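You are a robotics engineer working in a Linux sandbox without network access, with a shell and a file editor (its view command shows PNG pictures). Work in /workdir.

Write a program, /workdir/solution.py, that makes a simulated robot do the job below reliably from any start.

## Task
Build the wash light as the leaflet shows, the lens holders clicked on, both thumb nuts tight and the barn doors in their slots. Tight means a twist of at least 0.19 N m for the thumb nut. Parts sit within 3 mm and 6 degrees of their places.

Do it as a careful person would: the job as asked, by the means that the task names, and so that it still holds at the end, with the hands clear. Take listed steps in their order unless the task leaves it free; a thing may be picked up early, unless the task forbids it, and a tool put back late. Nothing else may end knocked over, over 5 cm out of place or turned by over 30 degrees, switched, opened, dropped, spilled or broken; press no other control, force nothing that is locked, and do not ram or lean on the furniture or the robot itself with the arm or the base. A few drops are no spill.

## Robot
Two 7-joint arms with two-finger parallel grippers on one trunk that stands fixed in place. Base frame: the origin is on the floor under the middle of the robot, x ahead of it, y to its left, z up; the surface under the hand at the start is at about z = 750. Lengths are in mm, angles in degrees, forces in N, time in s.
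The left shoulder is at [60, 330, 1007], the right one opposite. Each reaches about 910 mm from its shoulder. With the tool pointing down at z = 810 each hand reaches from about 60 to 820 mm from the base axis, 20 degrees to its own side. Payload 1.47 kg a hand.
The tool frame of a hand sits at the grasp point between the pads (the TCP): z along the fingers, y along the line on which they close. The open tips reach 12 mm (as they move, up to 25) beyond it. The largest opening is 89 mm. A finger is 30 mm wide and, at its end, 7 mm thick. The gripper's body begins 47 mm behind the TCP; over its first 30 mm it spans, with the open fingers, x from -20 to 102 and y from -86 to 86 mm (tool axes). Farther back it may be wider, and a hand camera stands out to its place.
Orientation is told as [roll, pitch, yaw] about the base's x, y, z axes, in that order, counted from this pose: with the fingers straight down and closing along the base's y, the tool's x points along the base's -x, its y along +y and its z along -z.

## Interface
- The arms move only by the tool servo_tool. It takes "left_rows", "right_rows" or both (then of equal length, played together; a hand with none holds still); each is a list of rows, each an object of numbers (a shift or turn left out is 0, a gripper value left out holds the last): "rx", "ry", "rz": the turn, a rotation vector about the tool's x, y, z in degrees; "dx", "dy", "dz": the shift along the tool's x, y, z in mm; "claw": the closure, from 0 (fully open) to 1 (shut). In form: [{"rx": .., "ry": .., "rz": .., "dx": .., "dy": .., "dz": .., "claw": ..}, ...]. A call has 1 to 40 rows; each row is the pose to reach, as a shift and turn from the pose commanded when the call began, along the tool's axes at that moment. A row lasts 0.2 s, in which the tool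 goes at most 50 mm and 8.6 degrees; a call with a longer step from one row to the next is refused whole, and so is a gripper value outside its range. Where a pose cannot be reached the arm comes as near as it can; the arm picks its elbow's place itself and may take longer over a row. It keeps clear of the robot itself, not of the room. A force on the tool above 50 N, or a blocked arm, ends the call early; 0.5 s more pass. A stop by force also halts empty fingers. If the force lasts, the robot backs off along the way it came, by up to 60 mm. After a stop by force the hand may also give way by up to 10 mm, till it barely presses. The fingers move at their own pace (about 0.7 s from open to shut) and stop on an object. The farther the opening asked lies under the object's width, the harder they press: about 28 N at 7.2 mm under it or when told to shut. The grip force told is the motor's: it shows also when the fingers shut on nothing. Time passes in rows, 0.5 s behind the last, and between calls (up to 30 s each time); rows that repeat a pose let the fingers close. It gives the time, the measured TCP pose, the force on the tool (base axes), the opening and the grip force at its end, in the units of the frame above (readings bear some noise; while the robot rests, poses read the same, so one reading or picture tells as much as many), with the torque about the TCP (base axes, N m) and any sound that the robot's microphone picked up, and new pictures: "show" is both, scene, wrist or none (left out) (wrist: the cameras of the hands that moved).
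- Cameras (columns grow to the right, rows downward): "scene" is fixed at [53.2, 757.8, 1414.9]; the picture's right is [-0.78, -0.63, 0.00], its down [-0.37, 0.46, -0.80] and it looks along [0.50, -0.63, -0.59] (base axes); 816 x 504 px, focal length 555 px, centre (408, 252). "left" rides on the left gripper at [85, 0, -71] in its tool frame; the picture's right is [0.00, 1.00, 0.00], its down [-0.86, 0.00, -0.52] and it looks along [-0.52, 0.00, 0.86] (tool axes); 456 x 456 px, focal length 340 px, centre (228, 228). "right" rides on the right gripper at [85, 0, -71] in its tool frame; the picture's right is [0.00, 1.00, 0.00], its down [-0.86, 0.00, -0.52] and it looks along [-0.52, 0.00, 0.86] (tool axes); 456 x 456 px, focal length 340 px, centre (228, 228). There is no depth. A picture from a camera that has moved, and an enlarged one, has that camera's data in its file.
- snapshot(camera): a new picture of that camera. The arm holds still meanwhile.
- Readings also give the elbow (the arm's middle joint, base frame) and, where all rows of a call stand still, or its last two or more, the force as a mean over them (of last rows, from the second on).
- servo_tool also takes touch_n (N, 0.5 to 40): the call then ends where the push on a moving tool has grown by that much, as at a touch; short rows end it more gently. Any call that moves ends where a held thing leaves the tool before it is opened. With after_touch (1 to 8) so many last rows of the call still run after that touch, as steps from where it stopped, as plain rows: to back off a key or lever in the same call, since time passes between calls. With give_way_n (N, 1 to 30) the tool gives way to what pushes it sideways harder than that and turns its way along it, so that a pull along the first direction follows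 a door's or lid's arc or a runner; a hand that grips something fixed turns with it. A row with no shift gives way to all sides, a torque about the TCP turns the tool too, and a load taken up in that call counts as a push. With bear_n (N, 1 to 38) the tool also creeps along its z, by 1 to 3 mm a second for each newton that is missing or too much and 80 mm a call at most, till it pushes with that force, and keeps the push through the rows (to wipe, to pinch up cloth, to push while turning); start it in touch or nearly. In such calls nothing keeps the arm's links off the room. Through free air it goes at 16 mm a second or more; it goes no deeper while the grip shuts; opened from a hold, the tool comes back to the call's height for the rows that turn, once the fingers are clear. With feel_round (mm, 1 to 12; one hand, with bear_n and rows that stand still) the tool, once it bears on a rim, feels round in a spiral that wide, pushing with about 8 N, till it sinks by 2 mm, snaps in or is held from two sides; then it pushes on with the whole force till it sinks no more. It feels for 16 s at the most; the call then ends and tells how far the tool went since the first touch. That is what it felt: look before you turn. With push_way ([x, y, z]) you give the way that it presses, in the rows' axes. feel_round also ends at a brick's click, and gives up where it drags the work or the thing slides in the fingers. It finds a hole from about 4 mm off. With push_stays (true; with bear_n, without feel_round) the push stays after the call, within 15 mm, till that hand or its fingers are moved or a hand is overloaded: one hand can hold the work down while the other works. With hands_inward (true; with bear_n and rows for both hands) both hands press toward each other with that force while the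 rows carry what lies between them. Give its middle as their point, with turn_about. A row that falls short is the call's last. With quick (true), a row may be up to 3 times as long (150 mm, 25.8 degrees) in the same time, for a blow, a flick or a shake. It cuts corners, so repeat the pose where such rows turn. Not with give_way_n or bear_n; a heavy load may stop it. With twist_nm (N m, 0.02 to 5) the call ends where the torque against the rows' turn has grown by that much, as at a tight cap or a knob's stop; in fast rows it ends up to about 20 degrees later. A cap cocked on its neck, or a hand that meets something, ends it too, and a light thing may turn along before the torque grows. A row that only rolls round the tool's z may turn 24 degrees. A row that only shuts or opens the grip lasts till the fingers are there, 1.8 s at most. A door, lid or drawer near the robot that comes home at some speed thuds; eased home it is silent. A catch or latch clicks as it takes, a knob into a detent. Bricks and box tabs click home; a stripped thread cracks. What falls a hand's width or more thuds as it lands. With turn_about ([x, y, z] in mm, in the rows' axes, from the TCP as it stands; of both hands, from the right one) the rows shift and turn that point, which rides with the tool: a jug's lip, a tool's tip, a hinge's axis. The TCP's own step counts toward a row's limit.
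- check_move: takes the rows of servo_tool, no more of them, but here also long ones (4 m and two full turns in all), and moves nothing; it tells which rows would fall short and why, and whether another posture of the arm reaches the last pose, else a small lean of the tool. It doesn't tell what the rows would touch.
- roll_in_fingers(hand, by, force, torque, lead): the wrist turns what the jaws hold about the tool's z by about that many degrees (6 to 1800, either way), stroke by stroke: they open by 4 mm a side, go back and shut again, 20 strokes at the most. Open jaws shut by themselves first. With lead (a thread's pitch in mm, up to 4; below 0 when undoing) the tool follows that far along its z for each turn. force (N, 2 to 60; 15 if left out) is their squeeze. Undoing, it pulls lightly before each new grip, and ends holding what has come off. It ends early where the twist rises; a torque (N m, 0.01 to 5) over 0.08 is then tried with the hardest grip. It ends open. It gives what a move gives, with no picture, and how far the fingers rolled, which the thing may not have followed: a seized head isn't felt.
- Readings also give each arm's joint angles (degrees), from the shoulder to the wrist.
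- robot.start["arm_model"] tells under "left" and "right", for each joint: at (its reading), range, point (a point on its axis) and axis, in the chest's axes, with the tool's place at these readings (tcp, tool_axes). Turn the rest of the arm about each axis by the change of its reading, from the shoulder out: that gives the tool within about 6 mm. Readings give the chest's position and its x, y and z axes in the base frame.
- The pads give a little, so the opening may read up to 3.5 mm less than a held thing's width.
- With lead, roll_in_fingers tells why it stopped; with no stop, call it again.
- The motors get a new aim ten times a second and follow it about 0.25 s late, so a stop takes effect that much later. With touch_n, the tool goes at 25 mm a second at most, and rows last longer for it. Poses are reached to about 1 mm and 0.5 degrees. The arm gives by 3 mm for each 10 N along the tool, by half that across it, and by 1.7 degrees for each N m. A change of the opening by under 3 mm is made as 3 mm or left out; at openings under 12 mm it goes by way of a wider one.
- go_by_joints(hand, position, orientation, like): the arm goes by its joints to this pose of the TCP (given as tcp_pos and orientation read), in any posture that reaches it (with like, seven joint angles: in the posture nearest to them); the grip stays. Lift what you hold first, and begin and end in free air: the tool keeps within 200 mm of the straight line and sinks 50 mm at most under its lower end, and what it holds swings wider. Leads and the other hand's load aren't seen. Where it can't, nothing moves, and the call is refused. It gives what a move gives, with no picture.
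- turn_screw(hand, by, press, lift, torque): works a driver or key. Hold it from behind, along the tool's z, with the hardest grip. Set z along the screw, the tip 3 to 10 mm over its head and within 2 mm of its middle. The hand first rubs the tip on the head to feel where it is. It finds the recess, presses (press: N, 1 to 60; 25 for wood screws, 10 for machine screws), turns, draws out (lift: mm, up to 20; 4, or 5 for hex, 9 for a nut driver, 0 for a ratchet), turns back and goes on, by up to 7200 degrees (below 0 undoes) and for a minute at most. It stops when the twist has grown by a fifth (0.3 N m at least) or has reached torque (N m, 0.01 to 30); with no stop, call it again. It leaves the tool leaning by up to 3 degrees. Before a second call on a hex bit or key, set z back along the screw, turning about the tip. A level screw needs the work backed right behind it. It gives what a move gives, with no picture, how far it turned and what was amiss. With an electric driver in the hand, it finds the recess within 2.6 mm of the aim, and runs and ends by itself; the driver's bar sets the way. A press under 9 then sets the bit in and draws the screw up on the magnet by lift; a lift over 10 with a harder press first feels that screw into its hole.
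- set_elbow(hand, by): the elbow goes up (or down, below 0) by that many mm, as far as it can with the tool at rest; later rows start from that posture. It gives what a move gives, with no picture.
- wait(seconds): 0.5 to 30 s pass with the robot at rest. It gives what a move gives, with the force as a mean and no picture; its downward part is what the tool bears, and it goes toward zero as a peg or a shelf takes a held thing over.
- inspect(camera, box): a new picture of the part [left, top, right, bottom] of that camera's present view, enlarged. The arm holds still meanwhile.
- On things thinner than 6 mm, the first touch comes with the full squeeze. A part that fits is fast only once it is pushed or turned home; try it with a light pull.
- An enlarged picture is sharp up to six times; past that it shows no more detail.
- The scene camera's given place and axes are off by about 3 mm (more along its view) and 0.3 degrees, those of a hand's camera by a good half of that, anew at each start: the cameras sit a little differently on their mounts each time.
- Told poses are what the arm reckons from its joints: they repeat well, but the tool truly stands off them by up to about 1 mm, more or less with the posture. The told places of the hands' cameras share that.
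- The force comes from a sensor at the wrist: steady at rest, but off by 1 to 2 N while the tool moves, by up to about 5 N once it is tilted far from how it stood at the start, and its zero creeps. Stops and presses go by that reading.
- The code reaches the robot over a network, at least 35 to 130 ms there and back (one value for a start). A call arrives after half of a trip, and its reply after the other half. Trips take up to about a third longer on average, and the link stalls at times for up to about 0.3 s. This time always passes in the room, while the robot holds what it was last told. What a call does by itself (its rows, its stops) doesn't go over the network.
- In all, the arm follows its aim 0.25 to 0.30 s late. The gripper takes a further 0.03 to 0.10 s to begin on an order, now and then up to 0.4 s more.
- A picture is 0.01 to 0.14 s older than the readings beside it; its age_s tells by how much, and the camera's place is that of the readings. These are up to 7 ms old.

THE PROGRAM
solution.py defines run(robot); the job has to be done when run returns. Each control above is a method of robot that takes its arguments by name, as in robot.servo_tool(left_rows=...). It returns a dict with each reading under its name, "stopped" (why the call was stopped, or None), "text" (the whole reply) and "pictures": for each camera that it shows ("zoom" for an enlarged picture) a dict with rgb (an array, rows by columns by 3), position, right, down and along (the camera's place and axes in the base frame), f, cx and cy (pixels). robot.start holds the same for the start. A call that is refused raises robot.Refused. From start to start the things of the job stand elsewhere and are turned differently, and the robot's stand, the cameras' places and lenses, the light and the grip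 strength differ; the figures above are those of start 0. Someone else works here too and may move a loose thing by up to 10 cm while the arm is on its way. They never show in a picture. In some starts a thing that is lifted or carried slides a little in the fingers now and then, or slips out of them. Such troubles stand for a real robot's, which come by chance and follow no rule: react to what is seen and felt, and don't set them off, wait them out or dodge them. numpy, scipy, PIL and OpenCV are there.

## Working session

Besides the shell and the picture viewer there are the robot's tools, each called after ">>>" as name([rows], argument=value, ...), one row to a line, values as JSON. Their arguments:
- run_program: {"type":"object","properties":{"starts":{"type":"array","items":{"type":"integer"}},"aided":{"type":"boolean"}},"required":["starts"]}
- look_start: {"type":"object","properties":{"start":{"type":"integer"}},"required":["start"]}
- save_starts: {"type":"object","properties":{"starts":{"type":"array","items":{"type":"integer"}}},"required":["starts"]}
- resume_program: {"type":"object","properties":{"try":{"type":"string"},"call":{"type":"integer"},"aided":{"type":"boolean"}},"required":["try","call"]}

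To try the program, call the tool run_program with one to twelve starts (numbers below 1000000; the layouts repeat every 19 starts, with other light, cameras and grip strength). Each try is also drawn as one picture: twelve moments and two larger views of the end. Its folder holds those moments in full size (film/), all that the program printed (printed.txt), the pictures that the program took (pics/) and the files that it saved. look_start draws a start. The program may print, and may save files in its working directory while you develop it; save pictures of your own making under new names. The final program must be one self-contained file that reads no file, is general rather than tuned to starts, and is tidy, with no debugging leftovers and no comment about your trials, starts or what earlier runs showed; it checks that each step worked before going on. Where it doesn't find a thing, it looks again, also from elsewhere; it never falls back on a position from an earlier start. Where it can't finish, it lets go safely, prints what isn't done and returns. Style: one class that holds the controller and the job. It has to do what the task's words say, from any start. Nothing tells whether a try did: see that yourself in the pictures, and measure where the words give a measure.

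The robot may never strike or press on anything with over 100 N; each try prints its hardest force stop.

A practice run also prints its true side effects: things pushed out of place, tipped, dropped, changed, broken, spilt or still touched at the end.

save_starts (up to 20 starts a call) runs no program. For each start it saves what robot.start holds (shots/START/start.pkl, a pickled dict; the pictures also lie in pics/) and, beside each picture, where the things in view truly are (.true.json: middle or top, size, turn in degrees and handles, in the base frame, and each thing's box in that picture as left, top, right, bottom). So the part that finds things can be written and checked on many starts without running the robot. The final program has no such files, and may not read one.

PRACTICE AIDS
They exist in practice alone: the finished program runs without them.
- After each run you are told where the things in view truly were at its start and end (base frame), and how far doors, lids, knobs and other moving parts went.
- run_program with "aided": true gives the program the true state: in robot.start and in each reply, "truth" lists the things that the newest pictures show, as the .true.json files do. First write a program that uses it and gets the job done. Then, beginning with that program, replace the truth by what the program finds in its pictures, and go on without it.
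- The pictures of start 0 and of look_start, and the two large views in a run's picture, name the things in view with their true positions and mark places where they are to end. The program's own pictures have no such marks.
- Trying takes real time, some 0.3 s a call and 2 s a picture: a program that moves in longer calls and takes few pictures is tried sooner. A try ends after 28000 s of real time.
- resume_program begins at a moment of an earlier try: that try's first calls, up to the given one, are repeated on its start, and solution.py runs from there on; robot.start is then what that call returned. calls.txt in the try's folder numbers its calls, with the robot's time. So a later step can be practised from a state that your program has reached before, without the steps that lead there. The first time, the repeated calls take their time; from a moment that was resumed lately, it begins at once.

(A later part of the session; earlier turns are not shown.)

```bash
cd /workdir && sed -n 268,320p src/f_robot.py; cat src/a_head.py src/a_poses.py src/b0.py
```

```text
        self.loose += [thing_of(kind, frame) for _, frame in found[:self.unseen(kind)]]

    def find_base(self, kind, views, middle, half):
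        """Look for the housing or the rack in these pictures; tells whether it was found."""
        covered = kind is HOUSING and any(part is COVER for part, _ in self.built)
        frame = self.find_big(COVER if covered else kind, views, middle, half, COVER_FOOT * covered)
        if frame is None:
            return False
        frame = frame @ pose((0, 0, -COVER_FOOT * covered))
        flipped = kind is HOUSING and abs(wrap(heading(frame) - heading(self.housing))) > 90
        self.shift(kind, frame @ pose(yaw=180 * flipped))
        return True

    def search_base(self, kind, spot):
        """Look for the housing or the rack round the spot where it was last, then over the whole bench."""
        print("  search", kind.name, np.round(spot))  #DEV
        views = self.looks_from(self.lookouts_over(spot, 290, (-100, 100), self.held and self.held.hand))
        if self.find_base(kind, views, spot, (170, 170)):
            return
        if not self.find_base(kind, views + self.looks_from(self.lookouts()), *self.BENCH):
            raise Setback(f"the {kind.name} is not to be seen")

    def look_round(self, kind, spot):
        """Look at a spot from all sides for a part of a kind, and note it; tells whether it is there."""
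        turns = np.arange(-140, 141, 70) + self.rng.uniform(-12, 12)
        views = self.looks_from(self.lookouts_over(spot, 200 + size_of(kind), turns, back=70))
        for base in self.bases_near(spot):
            self.find_base(base.kind, views, base.frame[:3, 3], (60, 60))
        near = self.top & around(spot, 190)
        frame = self.find_big(COVER, views, spot, (150, 150)) if kind is COVER else None
        if frame is None and near.any():
            frame = locate(kind, views, self.things(), self.heights(), self.top, near, self.rng)
        if frame is not None:
            self.note(kind, frame)
        return frame is not None

    def search(self, kind, spot):
        """Look for a part round the spot where it was last, then over the whole bench."""
        print("  search", kind.name, np.round(spot))  #DEV
        if self.look_round(kind, spot):
            return
        views, region = self.looks_from(self.lookouts()), self.top.copy()
        for _ in range(2):
            frame = locate(kind, views, self.things(), self.heights(), self.top, region, self.rng, 0.3)
            if frame is not None:
                spot = apply(frame, middle_of(kind))
                if self.look_round(kind, spot):
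                    return
                region &= ~around(spot, 100)
        raise Setback(f"the {kind.name} is not to be seen")

    def take_stock(self):
        """Find the housing, set the cameras right on it, and find all the parts."""
"""Build the wash light: lens holders, lenses, spacers, cover, thumb nuts, barn doors.

Every part is found in the hand cameras' pictures and measured by fitting the outline of a
small model to the edges in them. A part in the fingers and the place it goes to are measured
in the same picture, and the last millimetres are made by touch.

Lengths are mm, angles degrees, poses 4 x 4 matrices in the base frame. A part's own frame
has its origin under the middle of its foot.
"""
import collections
import contextlib
import functools
import itertools
from types import SimpleNamespace

import cv2
import numpy as np
from scipy import ndimage
from scipy.spatial.transform import Rotation


# ---------------------------------------------------------------- poses and pictures

def pose(xyz=(0, 0, 0), yaw=0.0, pitch=0.0, roll=0.0):
    frame = np.eye(4)
    frame[:3, :3] = Rotation.from_euler("xyz", [roll, pitch, yaw], degrees=True).as_matrix()
    frame[:3, 3] = xyz
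    return frame


def inverse(frame):
    return np.linalg.inv(frame)


def apply(frame, points):
    return np.asarray(points, float) @ frame[:3, :3].T + frame[:3, 3]


def shifted(frame, xyz):
    return pose(xyz) @ frame


def heading(frame):
    """The turn of a frame about the vertical, taken from its y axis."""
    return np.degrees(np.arctan2(-frame[0, 1], frame[1, 1]))


def slant(frame):
    return np.degrees(np.arccos(np.clip(frame[2, 2], -1, 1)))


def wrap(angle, period=360.0):
    return (angle + period / 2) % period - period / 2


def apart(a, b):
    """Level distance between two points."""
    return float(np.hypot(a[0] - b[0], a[1] - b[1]))


def camera_of(picture):
    camera = np.eye(4)
    camera[:3] = np.stack([picture[key] for key in ("right", "down", "along", "position")], 1)
    return camera


def project(view, points):
    """Pixel (column, row) and depth of points of the base frame."""
    local = apply(inverse(view.camera), points)
    depth = np.maximum(local[..., 2], 1e-3)
    return local[..., :2] / depth[..., None] * view.f + view.centre, depth


def sample(image, pixels, blend=cv2.INTER_LINEAR):
    grid = np.clip(pixels - 0.5, -9999, 9999).astype(np.float32)
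    return cv2.remap(image, grid[..., 0], grid[..., 1], blend, borderMode=cv2.BORDER_CONSTANT)


# ---------------------------------------------------------------- models of the parts

def piece(form, a, b, low, high, at, bevel, tone, flare=0.0):
    """One solid of a model. Its tone is 1 if it is lighter than what lies behind it, -1 if
    darker, 0 if either, and None if its outline is of no use for measuring."""
    return SimpleNamespace(form=form, a=a, b=b, low=low, high=high, x=at[0], y=at[1],
                           bevel=bevel, tone=tone, flare=flare)


def disc(radius, low, high, at=(0, 0), bevel=0.0, tone=0):
    return piece("disc", radius, radius, low, high, at, bevel, tone)


def hole(radius, low, high, at=(0, 0), bevel=0.0, tone=0):
    return piece("hole", radius, radius, low, high, at, bevel, tone)


def block(half_x, half_y, low, high, at=(0, 0), bevel=0.0, tone=0, flare=0.0):
    """A box; its half length grows by flare from its foot to its top."""
    return piece("block", half_x, half_y, low, high, at, bevel, tone, flare)


def raised(model, frame):
    """A model shifted to a frame's origin."""
    x, y, z = frame[:3, 3]
    return [piece(p.form, p.a, p.b, p.low + z, p.high + z, (p.x + x, p.y + y), p.bevel, p.tone) for p in model]


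def ring(radius, count=12):
    angle = np.arange(count) * 2 * np.pi / count
    return radius * np.c_[np.cos(angle), np.sin(angle)]


def grid(*axes):
    return np.array(list(itertools.product(*axes)), float)


def border(half_x, half_y):
    return np.vstack([grid((-half_x, half_x), np.linspace(-0.8, 0.8, 4) * half_y),
                      grid(np.linspace(-0.8, 0.8, 5) * half_x, (-half_y, half_y))])


def barn_door(name, half_foot, half_top):
    """A kind of part: a thin plate on a bar, with a tab under it."""
    model = [block(half_foot, 1, 17.5, 71.6, tone=-1, flare=half_top - half_foot),
             block(half_foot, 2.5, 13.3, 18.5, bevel=1, tone=-1), block(20, 2, 0, 15, tone=-1)]
    return SimpleNamespace(name=name, colour="black", length=half_top, model=model,
                           solid=[block(max(half_foot, half_top), 3, 0, 72)],
                           width=2.0, tips=44.0, brim=39.0, opening=17, foot=11.0, foot_width=40.0,
                           entry=11.0, entered=4.0, stop=0.0, turns=HALF_TURN, symmetry=HALF_TURN)


def is_door(kind):
    return kind is SHORT_DOOR or kind is LONG_DOOR


def seated(kind, off):
    """Whether a part that is so far off its seat is in it; a thumb nut only has to sit on its stud."""
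    proud = NUT.entry if kind is NUT else 4.5 if is_door(kind) else 3.0
    return off is not None and np.hypot(*off[:2]) < 2.8 and off[2] < proud


LEDS = grid((-29, 29), (-29, 29))
STUDS = grid((-60, 60), (0,))
SOCKETS = [(0, -58, 0), (0, 58, 0), (-86, 0, 90), (86, 0, 90)]
BOARD, STUD_TOP, PLATE, SOCKET_TOP, RACK_FLOOR = 56.0, 101.0, 34.0, 45.0, 14.0
COVER_FOOT, THREAD = 55.0, 3.5
ANY_TURN, HALF_TURN = tuple(range(0, 360, 15)), (0, 180)

# A kind of thing has
#   model                 the solids whose outline is fitted to the pictures,
#   solid                 coarser solids to keep clear of,
#   pattern               (colour, height, points in plan) by which it is found when it stands upright.
# A part also has
#   colour                by which it is found when it lies any way up,
#   width, opening        its width where the fingers take it, and the opening with which they come,
#   tips, brim            the height of the fingertips on it, and the height that leaning fingers stay over,
#   foot, foot_width      the size of the foot by which it is taken up when it has fallen,
#   entry, entered, stop  the heights over its seat at which it meets its hole or stud, is in, and is let go,
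#   turns, symmetry       the turns at which it can be taken, and those that leave it looking the same.
HOUSING = SimpleNamespace(
    name="housing",
    model=[block(80, 54, BOARD - 0.8, BOARD, tone=1)] + [disc(5.4, 60.7, 60.7, at) for at in LEDS]
    + [disc(3, BOARD, STUD_TOP, at, tone=None) for at in STUDS],
    solid=[block(87, 66, 0, BOARD), block(105, 18, 0, 48), block(94, 3, 0, 43, (0, 82))]
    + [block(3, 42, 0, 43, (x, 42)) for x in (-91, 91)] + [disc(4, 0, STUD_TOP, at) for at in STUDS],
    pattern=[("pale", BOARD, np.vstack([border(74, 49), grid((-8, 8), (-8, 8))])),
             ("dim", BOARD - 1, border(84, 58)), ("bare", 30, border(120, 104))])
COVER = SimpleNamespace(
    name="cover", colour="any", width=20.0, tips=PLATE + 2.5, brim=PLATE, opening=40,
    entry=15.0, entered=3.0, stop=0.0, turns=ANY_TURN, symmetry=HALF_TURN,
    model=[block(93, 65, 0, PLATE, tone=None), block(93, 65, PLATE, PLATE), disc(10, PLATE, 48, bevel=0.8, tone=-1)]
    + [block(*((6, 24) if turn else (24, 6)), PLATE, SOCKET_TOP, (x, y), tone=-1) for x, y, turn in SOCKETS]
    + [hole(15.45, PLATE - 1.5, PLATE, at) for at in LEDS] + [hole(3.4, PLATE - 1.5, PLATE, at) for at in STUDS],
    solid=[block(93, 65, 0, PLATE), disc(10, 0, 48)]
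    + [block(*((6, 24) if turn else (24, 6)), 0, SOCKET_TOP, (x, y)) for x, y, turn in SOCKETS],
    pattern=[("grey", PLATE, np.vstack([grid((-80, -55, 55, 80), (-55, -38, 38, 55)), grid((0,), (-30, 30))])),
             ("dark", SOCKET_TOP - 3, np.vstack([grid((-86, 86), (-15, 0, 15)), grid((-15, 0, 15), (-58, 58))])),
             ("bare", PLATE / 2, border(110, 82))])
RACK = SimpleNamespace(
    name="door rack",
    model=[block(44.8, 77.5, 0, RACK_FLOOR, bevel=0.8), block(44.5, 77.4, RACK_FLOOR - 0.3, RACK_FLOOR - 0.3)]
    + [block(20.7, 2.7, 25, 25, (0, y), tone=-1) for y in (-60, -20, 20, 60)],
    solid=[block(45, 78, 0, 25)],
    pattern=[("brown", RACK_FLOOR, grid((-38, -15, 15, 38), (-72, -42, 0))),
             ("bare", 10, np.vstack([grid((-35, 0, 35), (-92,)), grid((-60, 60), (-75, -50))]))])
HOLDER = SimpleNamespace(
    name="lens holder", colour="black", width=35.5, tips=6.5, brim=0.0, opening=54, foot=8.5, foot_width=35.5,
    entry=5.0, entered=2.5, stop=0.0, turns=ANY_TURN, symmetry=ANY_TURN,
    model=[disc(18, 0, 20, bevel=0.5), hole(14.6, 3, 20, bevel=0.8)], solid=[disc(18, 0, 20)],
    pattern=[("dark", 18, np.vstack([ring(15), ring(11, 6)])), ("bare", 12, ring(27, 16))])
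LENS = SimpleNamespace(
    name="lens", colour="grey", width=36.0, tips=8.8, brim=0.0, opening=54, foot=5.5, foot_width=27.6,
    entry=7.5, entered=2.2, stop=0.0, turns=ANY_TURN, symmetry=ANY_TURN,
    model=[disc(13.8, 0, 8, bevel=0.8), disc(18, 7, 16, bevel=0.4)], solid=[disc(18, 0, 16)],
    pattern=[("pale", 14, np.vstack([ring(14), ring(6, 4)])), ("bare", 11, ring(25, 16))])
SPACER = SimpleNamespace(
    name="spacer", colour="grey", width=16.0, tips=10.0, brim=0.0, opening=36, foot=13.0, foot_width=16.0,
    entry=45.0, entered=33.0, stop=22.0, turns=ANY_TURN, symmetry=ANY_TURN,
    model=[disc(8, 0, 30, bevel=0.5), hole(3.4, 0, 30, bevel=1, tone=1)], solid=[disc(8, 0, 30)],
    pattern=[("grey", 27, ring(6, 8)), ("bare", 24, ring(15, 16))])
NUT = SimpleNamespace(
    name="thumb nut", colour="brass", width=25.3, tips=8.0, brim=0.0, opening=44, foot=6.5, foot_width=18.0,
    entry=12.0, entered=8.5, stop=THREAD, turns=ANY_TURN, symmetry=ANY_TURN,
    model=[disc(9, 0, 8), disc(12.2, 8, 20), hole(3.5, 0, 20, tone=1)], solid=[disc(13, 0, 20)],
    pattern=[("brass", 18, np.vstack([ring(9.5, 8), ring(6, 4)])), ("bare", 14, ring(19, 16))])
SHORT_DOOR, LONG_DOOR = barn_door("short barn door", 45.6, 30), barn_door("long barn door", 73.9, 79.3)
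HOLDER_FLOOR = [hole(9, 0, 2, tone=-1)]
SPACER_TOP = [disc(7.8, 30, 30), hole(3.6, 29, 30, bevel=0.5, tone=1)]
RACKED = [(SHORT_DOOR, -60), (SHORT_DOOR, -20), (LONG_DOOR, 20), (LONG_DOOR, 60)]
YOKE = np.c_[grid(range(-60, 61, 10), (83,)), [32.0] * 13]

# The leaflet's steps: which kind of part goes where in the housing's frame.
STEPS = [[(HOLDER, pose((*at, BOARD))) for at in LEDS],
         [(LENS, pose((*at, BOARD + 12.5))) for at in LEDS],
         [(SPACER, pose((*at, BOARD))) for at in STUDS],
         [(COVER, pose((0, 0, COVER_FOOT)))],
         [(NUT, pose((*at, COVER_FOOT + PLATE))) for at in STUDS],
         [(SHORT_DOOR if turn else LONG_DOOR, pose((x, y, COVER_FOOT + PLATE), turn)) for x, y, turn in SOCKETS]]
```

```bash
cd /workdir && cat src/e_hand.py; cat t39.py t36.py lg.py m_door.py e4.py
```

```text
# ---------------------------------------------------------------- the hands' shape and reach

DOWN = np.diag([-1.0, 1.0, -1.0, 1.0])
SHOULDERS = {"left": np.array([60.0, 330.0, 1007.0]), "right": np.array([60.0, -330.0, 1007.0])}
SIDES = {"left": 1, "right": -1}


def other_than(hand):
    return next(other for other in SIDES if other != hand)


def tool(xyz, yaw, lean=0.0):
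    """A pose of the tool; a lean above zero lifts the side of its camera."""
    return pose(xyz, yaw, lean) @ DOWN


def closure(opening):
    """The gripper's value for an opening."""
    return float(np.interp(opening, (0, 17.8, 36, 48.6, 61.9, 88.9), (1, 0.8, 0.6, 0.45, 0.3, 0)))


def tip_depth(opening):
    """How far the fingertips reach beyond the TCP."""
    return np.sqrt(55 ** 2 - ((opening - 18) / 2) ** 2) - 29.7


def fingers(opening):
    """Pads, their ribs and their links, in the tool frame."""
    tip, inner = tip_depth(opening), opening / 2
    return [block(half_x, half_y, low, high, (0, side * (inner + half_y)))
            for side in (-1, 1) for half_x, half_y, low, high in
            ((15, 3.5, tip - 42, tip), (13, 6.5, tip - 42, tip - 10), (16, 13, -60, tip - 36))]


def finger_mask(view, tcp, opening):
    """1 where a hand camera's picture is free of its own fingers and of its border."""
    mask = np.zeros(view.smooth.shape[:2], np.float32)
    mask[3:-3, 3:-3] = 1
    for box in fingers(opening):
        corners = [(box.x + x * box.a, box.y + y * box.b, z) for x in (-1, 1) for y in (-1, 1)
                   for z in (box.low, box.high)]
        hull = cv2.convexHull(np.rint(project(view, apply(tcp, corners))[0]).astype(np.int32))
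        cv2.fillConvexPoly(mask, hull, 0)
        cv2.polylines(mask, [hull], True, 0, 5)
    return mask


@functools.lru_cache(maxsize=64)
def underside(opening):
    """Points (tool frame) that span the hand's lower faces, with a margin under the body."""
    points = [np.c_[grid(np.linspace(-box.a, box.a, 7), np.linspace(-box.b, box.b, 3) + box.y), [box.high] * 21]
              for box in fingers(opening)]
    for xs, z in ((np.linspace(-22, 104, 16), -41), (np.linspace(-55, 115, 12), -72)):
        plan = grid(xs, np.linspace(-86, 86, 21))
        points.append(np.c_[plan, np.full(len(plan), z)])
    return np.vstack(points)


def hull_points(solid):
    """Points round the foot and the top of each piece of a solid."""
    return [np.vstack([np.c_[plan, np.full(len(plan), z)] for z in (piece.low, piece.high)])
            for piece in solid for plan in [perimeter(piece, 4)[0]]]


def grip_on(kind, lean):
    """The tool's pose in the frame of a part that it holds with this lean."""
    slope, tip = np.radians(lean), tip_depth(kind.width)
    tips = max(kind.tips, kind.brim + 2.5 + 15 * abs(np.sin(slope)))
    return tool((0, 0, tips + 5 / np.cos(slope)), 0, lean) @ pose((0, 0, 5 - tip))


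def hold_of(grip, width, by, merit):
    return SimpleNamespace(grip=grip, width=width, by=by, merit=merit)


def holds_on(kind):
    """Ways to take up a part that lies any way up: by its top, or by its foot from the side or below."""
    holds = [hold_of(grip_on(kind, lean), kind.width, "top", 4 - abs(lean) / (6 if kind is COVER else 16))
             for lean in range(-32, 33, 8)]
    if kind is COVER:
        return holds
    tip, spin = tip_depth(kind.foot_width), pose(yaw=90 * is_door(kind))
    grips = [(spin @ tool((0, 0, kind.foot + 2.5), 0, side * lean) @ pose((-side * 17.5, 0, depth - tip)), depth)
             for side in (-1, 1) for lean in (range(45, 136, 5) if is_door(kind) else (90,))
             for depth in ((1.5, 3.5, 6, 10) if is_door(kind) else (3, 6, 10))]
    grips += [(spin @ tool((0, 0, kind.foot - tip), 0, 180), 10)]
    return holds + [hold_of(grip, kind.foot_width, "foot", np.sqrt(depth) - 1.5) for grip, depth in grips]


def pinches_on(kind):
    """Ways that only serve to lift a part out of a tight spot: from end to end, or across."""
    if kind is COVER:
        return []
    widest = max(kind.model, key=lambda piece: piece.a)
    spots = [(pose((0, 0, widest.high / 2), roll=roll), widest.high) for roll in (-90, 90)]
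    if is_door(kind):
        spots += [(pose((side * (kind.length - 12), 0, 58), turn, side * lean * np.cos(np.radians(turn))), kind.width)
                  for side in (-1, 1) for lean in (0, 45, 90) for turn in HALF_TURN]
        spots += [(pose((x, 0, 42.5), roll=roll), 58.3) for x in (-50, 50) for roll in (-90, 90) if kind is LONG_DOOR]
    else:
        spots += [(pose((0, 0, (widest.low + widest.high) / 2), 0, lean), kind.width) for lean in range(0, 360, 60)]
    return [hold_of(spot @ tool((0, 0, 0), 0, lean) @ pose((aside, 0, depth - tip_depth(width))), width, "side",
                    np.sqrt(depth) - abs(aside) / 8 - 1)
            for spot, width in spots for lean in (-20, 0, 20) for aside in (-10, 0, 10) for depth in (0.8, 3.5, 8)]


def between(start, goal, share):
    """The pose at this share of the straight way from one pose to another."""
    turn = Rotation.from_matrix(start[:3, :3].T @ goal[:3, :3]).as_rotvec()
    frame = shifted(start, share * (goal[:3, 3] - start[:3, 3]))
    frame[:3, :3] = start[:3, :3] @ Rotation.from_rotvec(share * turn).as_matrix()
    return frame


def difference(start, goal):
    """Shift (mm) and turn (degrees) from one pose to another, along the axes of the first."""
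    change = inverse(start) @ goal
    return change[:3, 3], Rotation.from_matrix(change[:3, :3]).as_rotvec(degrees=True)


def spare_reach(hand, frame):
    """How much farther the arm could stretch at this pose of its tool."""
    axis = frame[:3, 2]
    arm = frame[:3, 3] - 247 * axis - SHOULDERS[hand]
    along = arm @ axis
    return 649 - np.hypot(np.linalg.norm(arm - along * axis) - 76, along)


def bearing(hand, frame):
    """The direction from a shoulder to a pose."""
    x, y, _ = frame[:3, 3] - SHOULDERS[hand]
    return np.degrees(np.arctan2(y, x))


def wrist_turn(hand, frame):
    """About how far the last joint is from the middle of its range."""
    return wrap(heading(frame) - bearing(hand, frame) - 180)


def within_reach(hand, frame, spare=10.0):
    """The pose, drawn toward the shoulder as far as it must be."""
    inward = -pose(yaw=bearing(hand, frame))[:3, 0]
    for _ in range(60):
        if spare_reach(hand, frame) >= spare:
            break
        frame = shifted(frame, 3 * inward)
    return frame


def sweep(hand, start, goal, bow=0.0):
    """Poses from start to goal that swing about the shoulder, bowed to one side by so much."""
    ends = [(apart(frame[:3, 3], SHOULDERS[hand]), bearing(hand, frame), wrist_turn(hand, frame), frame[2, 3])
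            for frame in (start, goal)]
    leans = [pose(yaw=-heading(frame)) @ shifted(frame, -frame[:3, 3]) for frame in (start, goal)]
    turned = abs(ends[1][1] + ends[1][2] - ends[0][1] - ends[0][2])
    length = apart(start[:3, 3], goal[:3, 3])
    count = int(max(np.hypot(length, 2.4 * bow) / 25, turned / 7.5)) + 1
    aside, path = np.cross(goal[:3, 3] - start[:3, 3], (0, 0, 1)) / max(length, 1), []
    for share in np.linspace(0, 1, count + 1):
        radius, way, turn, z = np.multiply(ends[0], 1 - share) + np.multiply(ends[1], share)
        x, y, _ = SHOULDERS[hand] + radius * pose(yaw=way)[:3, 0] + bow * np.sin(np.pi * share) * aside
        path.append(pose((x, y, z), way + turn + 180) @ between(*leans, share))
    return path


# ---------------------------------------------------------------- a map of heights

CELL, CORNER, SHAPE = 2.0, np.array([0.0, -800.0]), (550, 800)
MARGINS = (2, 4, 6, 10, 14)


def cells(points):
    """The map's indices of points."""
    index = np.rint((np.asarray(points)[..., :2] - CORNER) / CELL).astype(int)
    return np.clip(index[..., 0], 0, SHAPE[0] - 1), np.clip(index[..., 1], 0, SHAPE[1] - 1)


def around(spot, radius):
    return np.hypot(*(CELL * np.indices(SHAPE) + (CORNER - spot[:2])[:, None, None])) < radius


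def grown(chart, margin):
    size = 2 * int(margin / CELL) + 1
    return cv2.dilate(chart, cv2.getStructuringElement(cv2.MORPH_ELLIPSE, (size, size)))


def clear_levels(path, points, heights):
    """How high the tool must be along a path for these points of it to pass over the heights."""
    levels = [frame[2, 3] + 14 + np.max(heights[cells(placed)] - placed[:, 2])
              for frame in path for placed in [apply(frame, points)]]
    return ndimage.maximum_filter1d(levels, 3)


def thing_of(kind, frame, base=None, fallen=False):
    """A thing on the bench, or on the housing or the rack as its base; fallen if not ready to be built in."""
    return SimpleNamespace(kind=kind, frame=frame, base=base, fallen=fallen)


def with_things(heights, things):
    """A map of heights with the solids of these things added."""
    heights = heights.copy()
    for thing in things:
        for points in hull_points(thing.kind.solid):
            points, mask = apply(thing.frame, points), np.zeros(SHAPE, np.uint8)
            cv2.fillConvexPoly(mask, cv2.convexHull(np.stack(cells(points)[::-1], 1).astype(np.int32)), 1)
            heights[mask > 0] = np.maximum(heights[mask > 0], points[:, 2].max())
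    return heights


def backdrop(views, floor, things):
    """The bench's free top, and the heights of what stands behind it: a bin, the leaning leaflet."""
    bare = (plan_view(views, "bare", floor, CORNER, SHAPE, CELL) > 0.25).astype(np.float32)
    taken = with_things(np.zeros(SHAPE, np.float32), things) > 0
    top = (ndimage.binary_opening(bare > 0, iterations=3) | taken).astype(np.float32)
    top, rows = ndimage.binary_fill_holes(grown(1 - grown(top, 36), 36) == 0), np.arange(SHAPE[0])[:, None]
    foot = np.maximum.accumulate(rows * top)
    heights = np.clip((rows - foot) * CELL * 1.45, 0, 270) * (foot > 0)
    blue = ndimage.binary_opening(plan_view(views, "blue", floor, CORNER, SHAPE, CELL) > 0.4, iterations=5)
    heights = np.maximum(heights, 135 * grown(blue.astype(np.float32), 8))
    return top & (heights == 0), (floor + heights).astype(np.float32)
from off import *
import sys
fs=sorted(glob.glob('runs/'+sys.argv[1]+'/pics/*.png'))[int(sys.argv[2]):int(sys.argv[3]) or None];ims=[]
for f in fs:
    im=cv2.resize(np.array(Image.open(f).convert('RGB')),(300,300));cv2.putText(im,f.split('/')[-1][:5],(5,18),0,0.6,(255,0,0),2);ims.append(im)
save(ims,'a',6)
from off import *
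import sys
r=Replay(sys.argv[1]);last=None
for l in r.log:
    T=[t for t in l[3]['truth'] if sys.argv[2] in t['name']]
    s=[(np.round(t['centre']).astype(int).tolist(),round(t['tilt'])) for t in T]
    if s and s!=last:print(l[0],s);last=s
import sys,pickle,glob,numpy as np
from scipy.spatial.transform import Rotation as R
d=glob.glob('runs/'+sys.argv[1]+'*')[0];L=pickle.load(open(d+'/log.pkl','rb'));a,b=map(int,sys.argv[2:4])
for n,c,arg,r in L:
    if a<=n<=b and c!='start':
        h=arg.get('hand') or arg.get('camera') or [k for k in arg if k.endswith('rows')][0][:-5]
        rows=arg.get(h+'_rows',[]);o={k:v for k,v in arg.items() if not k.endswith('rows') and k not in('push_way','camera','hand')}
        if h+'_tcp_pos' not in r:print(n,c,h,r.get('clock'),r.get('heard') or '');continue
        print(n,c[:5],h[0],len(rows),[round(v,1) for v in rows[-1].values()] if rows else '',o or '',r[h+'_tcp_pos'],r[h+'_orientation'],'F',r[h+'_wrist_force'],'w',r[h+'_grip_width'],'t',r['clock'],(r['stopped'] or '')[:60],r.get('heard') or '')
SEED, SHARE, SKIP = 1, (0.25, 0.9), (0, 1, 2, 4)
DROPS = {"short barn door": 2, "long barn door": 1}
PUSHES = 1
_swing = WashLight.swing
PLAN = {}
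def swing(w, hand, goal, opening=None):
    if w.holds(hand) and PLAN.get(w.held.kind.name, 0) and w.held.tries == 0 and getattr(w, "dropped", -1) != len(w.built):
        PLAN[w.held.kind.name] -= 1
        w.dropped = len(w.built)
        share = w.rng.uniform(*SHARE)
        path = [within_reach(hand, f) for f in w.carrying_route(hand, goal)]
        k = max(2, min(int(share * len(path)), len(path) - 1))
        w.move(hand, [path[0], *path[:k - 1]], 26.0)
        here = w.tcp(hand)
        rows = [dict(zip(("dx", "dy", "dz", "rx", "ry", "rz"), map(float, np.r_[difference(here, between(here, path[k - 1], s))]))) for s in (0.25, 0.5, 0.75, 1)]
        rows[2]["claw"] = closure(w.held.width + 16)
        print("DROP", w.n, w.held.kind.name, "share %.2f" % share, "in housing frame", apply(inverse(w.housing) @ here, w.held.frame[:3, 3]).round())
        w.play(hand, rows)
    return _swing(w, hand, goal, opening)
WashLight.swing = swing
def EXPERIMENT(w):
    w.rng = np.random.default_rng(int(abs(w.readings["left_tcp_pos"][0] * 10 + w.readings["right_tcp_pos"][1] * 70)) + SEED)
    w.PATIENCE = 14
    PLAN.update(DROPS)
    if SKIP:
        w.take_stock()
    if 2 in SKIP and 3 not in SKIP:
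        global COVER_FOOT
        COVER_FOOT -= 5.5
        for st in STEPS[3:]:
            for k, s in st:
                s[2, 3] -= 5.5
    if 4 in SKIP:
        pass
    for i in SKIP:
        w.steps[i] = []
    w.build()

_choose_hold = WashLight.choose_hold
def choose_hold(w, thing):
    if getattr(w, "pushes", 0) < PUSHES and thing.frame[2, 3] < 760 and w.choose_push(thing):
        w.pushes = getattr(w, "pushes", 0) + 1
        return None
    return _choose_hold(w, thing)
WashLight.choose_hold = choose_hold

_search = WashLight.search
def search(w, kind, spot):
    try:
        return _search(w, kind, spot)
    except Setback:
        w.PATIENCE = 0
        raise
WashLight.search = search
```

```bash
cd /workdir && ls runs | tail -20; python3 t36.py 028_start111 rack | head -30; cat runs/028_start111/full.txt | tail -80
```

```text
025_start55
025_start56
025_start68
026_start56
027_start100
027_start101
027_start102
027_start103
027_start104
027_start105
027_start106
027_start107
027_start108
027_start109
027_start110
027_start111
028_start103
028_start108
028_start111
028_start112
  placed [-0.   -0.1   6.17 -0.1   3.07] 0.08 10 [0.8  0.3  1.61 0.47 1.16]
  work [-0.09 -0.29  0.04 -0.09] 0.79 507 [0.07 0.13 0.15 0.05]
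  placed [-0.06 -0.1   6.14 -0.13  3.37] 0.08 10 [0.6  0.3  1.25 0.46 0.92]
Trying again: it does not sit right.
mark 14 call 327 t 995.8
  search short barn door [ 435. -127.  875.]
  locate 0.81 [ 501. -234.  798.] 4
  noted short barn door [ 501. -234.  798.] tilt 4
take up short barn door ('right', 'top', 18.3, 2, 18, 'slant', 16)
  spot [-0.5  1.3 -0.   0.4] 0.54 166
  [342] grip [506.7, -233.0, 832.2] F [-0.4, -1.1, -0.1] w 1.9 j [  4  19   6 114   4  62  32] 
  shown [-0.57  0.1  -2.27 -0.41 -0.24] 0.94 179
Trying again: the arm does not get there.
  search housing [438. -42. 750.]
  TRUE held short barn door [-0.1  0.4  4.3] tilt 14 16
  TRUE held short barn door [-0.4 -0.2 17.8] tilt 45 45
  shown [ 0.84  0.18 16.56 -5.27  0.08] 0.91 176
  work [0.4  0.42 0.72 0.27] 0.78 416 [0.07 0.04 0.11 0.05]
  [381] down -0.7 off [ 0.2 -0.1] [449.8, 44.9, 923.1] F [-0.7, 0.1, 2.3] w 1.9 j [21 23 24 95 -2 71 47] 
  end -0.7
  placed [ 0.14  0.27 -0.37 -0.01  1.01] 0.94 164 [0.07 0.18 0.27 0.17 0.18]
mark 15 call 385 t 1137.9
15 short barn door right [ 500. -384.] 0
  rack [0. 0. 0. 0.] 0.0 0
Trying again: the rack is not where it was.
mark 15 call 388 t 1147.1
  search door rack [ 520. -382.  750.]
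15 long barn door right [ 531. -162.] 8
  rack [ 0.3  0.5  0.2 -0.2] 0.83 522
  rack [ 0.1  0.2 -0.3  0.1] 0.84 340
  [398] grip [533.8, -165.3, 832.8] F [-1.6, -3.9, 0.6] w 2.3 j [ -7  22  26 113  -6  54  44] 
  TRUE held long barn door [ 2.9  0.7 10.5] tilt 1 0
  work [-0.82 -0.11 -0.43  0.05] 0.68 319 [0.05 0.11 0.12 0.06]
  [404] down 11.2 off [-0.2 -0.3] [380.5, -35.0, 918.5] F [-0.8, -0.8, 0.1] w 1.9 j [  7   1  39 123  -8  62 -39] 
  [405] bear 5 {'give_way_n': 1} [380.8, -35.0, 918.5] F [-1.7, -1.8, 4.3] w 1.9 j [  7   1  39 123  -8  62 -39] 
  [406] bear 8 {'feel_round': 3} [378.8, -37.7, 917.6] F [0.0, 3.0, 6.9] w 1.9 j [  7  -1  38 126  -6  59 -40] the right : [-2.0, -2.6, -0.8]
  end 10.2
  [407] bear 1.5 {'give_way_n': 1} [378.4, -37.9, 917.7] F [0.5, 2.4, 1.4] w 1.9 j [  7  -1  38 126  -6  59 -39] 
Trying again: it does not go in.
  TRUE held long barn door [ 1.8 -0.   9.8] tilt 44 45
  shown [ 1.93  0.01  8.81 -0.02 -0.47] 0.94 249
  TRUE held long barn door [1.2 0.2 7.5] tilt 1 0
  work [ 0.12  0.33 -0.12  0.03] 0.68 323 [0.05 0.1  0.12 0.05]
  [427] down 7.1 off [-0.  -0.5] [380.8, -35.7, 923.8] F [-0.6, 0.2, 0.7] w 1.9 j [ 10   0  35 123  -6  62 -39] 
  [428] bear 5 {'give_way_n': 1} [380.8, -35.5, 923.8] F [-0.7, -0.5, 5.2] w 1.9 j [ 10   1  35 123  -7  62 -39] 
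  [429] bear 8 {'feel_round': 3} [381.0, -36.3, 923.6] F [-0.6, 3.5, 4.1] w 1.9 j [ 11   0  34 123  -6  62 -41] the right : [0.1, -0.9, -0.4]
  end 6.9
  [430] bear 1.5 {'give_way_n': 1} [380.3, -36.3, 923.5] F [0.0, 3.1, 0.6] w 1.9 j [ 11   0  34 123  -7  62 -40] 
Trying again: it does not go in.
  TRUE held long barn door [ 0.8 -0.1  7.6] tilt 44 45
  shown [ 0.81  0.04  6.82 -0.55 -0.53] 0.94 251
  TRUE held long barn door [-0.6  0.9  3. ] tilt 3 0
  work [-0.11 -0.4  -0.15  0.05] 0.77 409 [0.04 0.07 0.11 0.05]
  [449] down 13.3 off [ 0.3 -0.4] [380.6, -35.2, 936.8] F [-0.3, 0.5, 0.5] w 1.9 j [ 13  -1  32 122  -6  64 -40] 
  [450] bear 5 {'give_way_n': 1} [381.2, -35.0, 937.1] F [-0.9, 0.1, 5.2] w 1.9 j [ 13   0  32 122  -6  64 -40] 
  [451] bear 8 {'feel_round': 3} [383.4, -34.8, 926.5] F [-1.4, 0.8, 0.8] w 1.9 j [ 12   0  31 124  -4  61 -42] the right : [2.5, 0.0, -10.4] stopped in row 10 (right hand): it sank and bears again, or is held from two sides; 
  end 3.0
  placed [-0.21 -1.67 -1.42  0.02  1.2 ] 0.91 177 [0.14 0.13 0.27 0.08 0.16]
mark 16 call 455 t 1327.6
16 short barn door right [ 501. -235.] 0
  rack [ 0.5 -3.5 -0.6  1.1] 0.91 783
  rack [-0.3 -0.1 -0.5  0. ] 0.87 657
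  [461] grip [501.7, -238.5, 833.0] F [-0.2, 0.2, -0.1] w 0.0 j [ -2   8  14 131  -3  41  36] 
Trying again: the fingers did not get it.
mark 16 call 463 t 1344.8
  search short barn door [ 501. -239.  800.]
  locate 0.76 [ 465. -128.  880.] 28
  locate 0.76 [ 465. -128.  880.] 28
  locate 0.76 [ 465. -128.  880.] 28
  noted short barn door [ 465. -128.  880.] tilt 28
take up short barn door ('left', 'top', 19.5, 2, 18, 'slant', 4)
  spot [-2.1 -0. ] 0.77 153
  [478] grip [454.2, -127.9, 915.0] F [-0.1, -0.4, -0.1] w 1.9 j [ 23  31  35  89 -22  64  61] 
  TRUE held short barn door [ 3.3 -0.2  0. ] tilt 45 45
  shown [ 2.87 -1.17 -1.12 -0.31  0.21] 0.92 172
  work [ 0.98  0.33 -0.28 -0.13] 0.87 295 [0.18 0.04 0.15 0.05]
  [497] down 1.0 off [ 0.1 -0.4] [430.5, -126.5, 911.0] F [0.6, 0.1, 0.2] w 1.9 j [  7  28  57 107 -55  55 -92] 
  end 1.0
  placed [-0.03  0.23  1.66  0.08 -0.97] 0.94 164 [0.07 0.18 0.27 0.17 0.18]
The wash light is built.
```

```bash
cd /workdir && grep -n "" runs/028_start111/full.txt | sed -n '/mark 12/,/mark 14 call 327/p' | cut -c1-200 | head -70; python3 t36.py 028_start111 "barn" | tail -50 | cut -c1-200
```

```text
133:mark 12 call 235 t 503.5
134:  work [-0.22  0.3   0.15  0.08] 0.98 451 [0.03 0.04 0.06 0.04]
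135:  placed [-0.9   0.82  5.13  0.   -0.  ] 0.92 82 [0.33 0.12 0.48 0.3  0.01]
136:  [240] roll [436.6, -101.0, 875.9] F [0.5, -0.5, -0.8] w 38.4 j [ 27  27  26  99 -14  58 -50] fingers rolled: 1080.0 strokes: 7
137:  [242] roll [436.4, -100.7, 875.3] F [0.1, -0.7, -0.9] w 38.8 j [  16   30   39   99  -22   58 -114] fingers rolled: 969.0 strokes: 8
138:  [244] roll [436.4, -100.9, 878.8] F [0.3, -0.7, -0.6] w 38.4 j [ 34  25  17 100  -9  56   9] fingers rolled: 86.0 strokes: 3 stopped: the twist at the wrist rose to the torque asked for
139:  work [-0.35 -1.11  0.22 -0.71] 0.95 439 [0.03 0.04 0.07 0.04]
140:  placed [-0.55 -0.4  -1.58  0.   -0.  ] 0.89 67 [0.37 0.13 0.54 0.3  0.01]
141:mark 12 call 247 t 676.6
142:12 thumb nut right [ 306. -349.] 0
143:  spot [1.  0.4] 0.91 77
144:  spot [0. 0.] 0.0 0
145:Trying again: it is not where it was.
146:mark 12 call 255 t 697.3
147:  search thumb nut [ 307. -349.  760.]
148:  locate 0.99 [ 388. -405.  761.] 1
149:  noted thumb nut [ 388. -405.  761.] tilt 1
150:12 thumb nut right [ 388. -405.] 0
151:  spot [1.1 0.2] 0.81 68
152:  spot [0.2 0.2] 0.87 79
153:  [270] grip [388.9, -405.7, 783.5] F [0.7, -0.2, 0.6] w 25.5 j [-97 -50  90 150  67  56  85] 
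154:  held [-0.09 -0.19  0.51  0.14  0.   -0.  ] 0.83 74
155:  work [-0.49  0.13  0.13  0.01] 0.92 367 [0.03 0.05 0.06 0.04]
156:  [276] down 5.2 off [ 0.3 -1.1] [440.6, 18.7, 878.3] F [-0.6, 0.1, 0.2] w 25.1 j [-71 -51  97 110  54  72  85] 
157:  end 5.2
158:  placed [ 0.07  0.53  6.26 -0.   -0.  ] 0.84 73 [0.37 0.13 0.6  0.3  0.01]
159:mark 13 call 279 t 749.6
160:  work [-0.28 -0.56 -0.46 -0.06] 0.93 419 [0.03 0.05 0.07 0.04]
161:  placed [ 0.55  0.8   5.8  -0.   -0.  ] 0.85 75 [0.34 0.12 0.5  0.3  0.01]
162:  [286] roll [440.1, 18.6, 875.6] F [-0.2, 0.3, -0.1] w 38.4 j [ 43  15   0 114  -1  52 161] fingers rolled: 940.0 strokes: 6
163:  [288] roll [440.8, 19.3, 875.9] F [-0.4, -0.2, -0.4] w 38.4 j [ 42  15   1 114  -1  52 161] fingers rolled: 900.0 strokes: 6
164:  [290] roll [440.9, 18.4, 877.5] F [-0.4, 0.0, -0.6] w 38.4 j [ 33  14  10 114  -3  51  85] fingers rolled: 309.0 strokes: 4 stopped: the twist at the wrist rose to the torque asked for
165:  work [ 0.27  0.59 -0.43  0.  ] 0.94 427 [0.03 0.05 0.07 0.04]
166:  placed [ 0.56  0.7  -0.19  0.   -0.  ] 0.84 74 [0.34 0.13 0.53 0.3  0.01]
167:mark 13 call 293 t 922.6
168:13 long barn door right [ 540. -380.] 0
169:  rack [ 0.   0.5 -0.8 -0.1] 0.81 313
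170:  rack [ 0.6  0.1 -0.8  0. ] 0.73 167
171:  [298] grip [540.2, -379.8, 832.4] F [-0.2, 0.0, -0.2] w 1.9 j [  6  14 -12 124   4  43  76] 
172:  work [-0.05  0.03 -0.32  0.07] 0.85 457 [0.04 0.05 0.09 0.04]
173:  [306] down -0.1 off [-0.1  0. ] [496.1, -44.1, 907.0] F [0.0, 0.3, 0.2] w 1.9 j [ 11  14  24 111  -7  56 -48] 
174:  end -0.1
175:  placed [ 0.41  1.01 -0.46 -0.39  0.77] 0.88 193 [0.12 0.12 0.21 0.08 0.13]
176:mark 14 call 310 t 959.5
177:14 short barn door right [ 461. -387.] 0
178:  rack [-1.2 -0.5 -0.5  0.1] 0.9 538
179:  rack [ 0.2 -0.  -0.9  0. ] 0.87 330
180:  [315] grip [459.7, -387.3, 832.6] F [0.5, 0.2, -0.6] w 1.9 j [ -3   0  -5 141   0  38  76] 
181:  TRUE held short barn door [24.7 -0.3 17.6] tilt 33 1
182:  work [ 0.74 -0.09  0.18  0.14] 0.76 397 [0.05 0.05 0.11 0.05]
183:  [323] down -0.3 off [-3.6  0.3] [432.3, -127.1, 907.5] F [-0.1, -0.1, -1.9] w 1.9 j [ 18  -4  11 132   2  53  30] 
184:  end -0.3
185:  placed [-0.   -0.1   6.17 -0.1   3.07] 0.08 10 [0.8  0.3  1.61 0.47 1.16]
186:  work [-0.09 -0.29  0.04 -0.09] 0.79 507 [0.07 0.13 0.15 0.05]
187:  placed [-0.06 -0.1   6.14 -0.13  3.37] 0.08 10 [0.6  0.3  1.25 0.46 0.92]
188:Trying again: it does not sit right.
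189:mark 14 call 327 t 995.8
0 [([582, -376, 800], 2), ([542, -380, 800], 2), ([501, -383, 800], 0), ([461, -387, 800], 0)]
303 [([582, -376, 800], 2), ([497, -44, 900], 0), ([501, -383, 800], 0), ([461, -387, 800], 0)]
310 [([582, -376, 800], 2), ([497, -44, 875], 0), ([501, -383, 800], 0), ([461, -387, 800], 0)]
320 [([531, -165, 800], 6), ([497, -43, 875], 0), ([502, -233, 800], 5), ([461, -128, 884], 33)]
327 [([531, -165, 800], 6), ([497, -43, 875], 0), ([502, -233, 800], 5), ([460, -128, 884], 36)]
351 [([531, -165, 800], 6), ([497, -43, 875], 0), ([401, -31, 1062], 45), ([460, -128, 884], 36)]
360 [([531, -165, 800], 6), ([497, -43, 875], 0), ([440, -44, 1008], 16), ([465, -128, 881], 28)]
364 [([531, -165, 800], 6), ([497, -43, 875], 0), ([436, -39, 1004], 14), ([465, -128, 881], 28)]
372 [([531, -165, 800], 6), ([497, -43, 875], 0), ([395, -19, 1049], 45), ([465, -128, 881], 28)]
379 [([531, -165, 800], 6), ([497, -43, 875], 0), ([444, 45, 899], 0), ([465, -128, 881], 28)]
385 [([532, -165, 800], 6), ([497, -43, 875], 0), ([443, 45, 875], 0), ([466, -128, 881], 28)]
402 [([382, -37, 890], 1), ([497, -43, 875], 0), ([443, 45, 875], 0), ([466, -128, 881], 28)]
417 [([401, -24, 1054], 44), ([497, -43, 875], 0), ([443, 45, 875], 0), ([466, -128, 881], 28)]
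424 [([381, -39, 891], 1), ([497, -43, 875], 0), ([443, 45, 875], 0), ([466, -128, 881], 28)]
440 [([400, -26, 1055], 44), ([497, -43, 875], 0), ([443, 45, 875], 0), ([466, -128, 881], 27)]
447 [([381, -39, 897], 3), ([497, -43, 875], 0), ([443, 45, 875], 0), ([466, -128, 881], 27)]
455 [([383, -38, 875], 3), ([497, -43, 875], 0), ([443, 45, 875], 0), ([466, -128, 881], 27)]
487 [([383, -38, 875], 4), ([497, -43, 875], 0), ([444, 47, 875], 3), ([404, 30, 1060], 45)]
495 [([383, -38, 875], 4), ([497, -43, 875], 0), ([444, 47, 875], 3), ([434, -128, 899], 0)]
503 [([383, -38, 875], 4), ([497, -43, 875], 0), ([444, 47, 875], 3), ([435, -127, 875], 0)]
```

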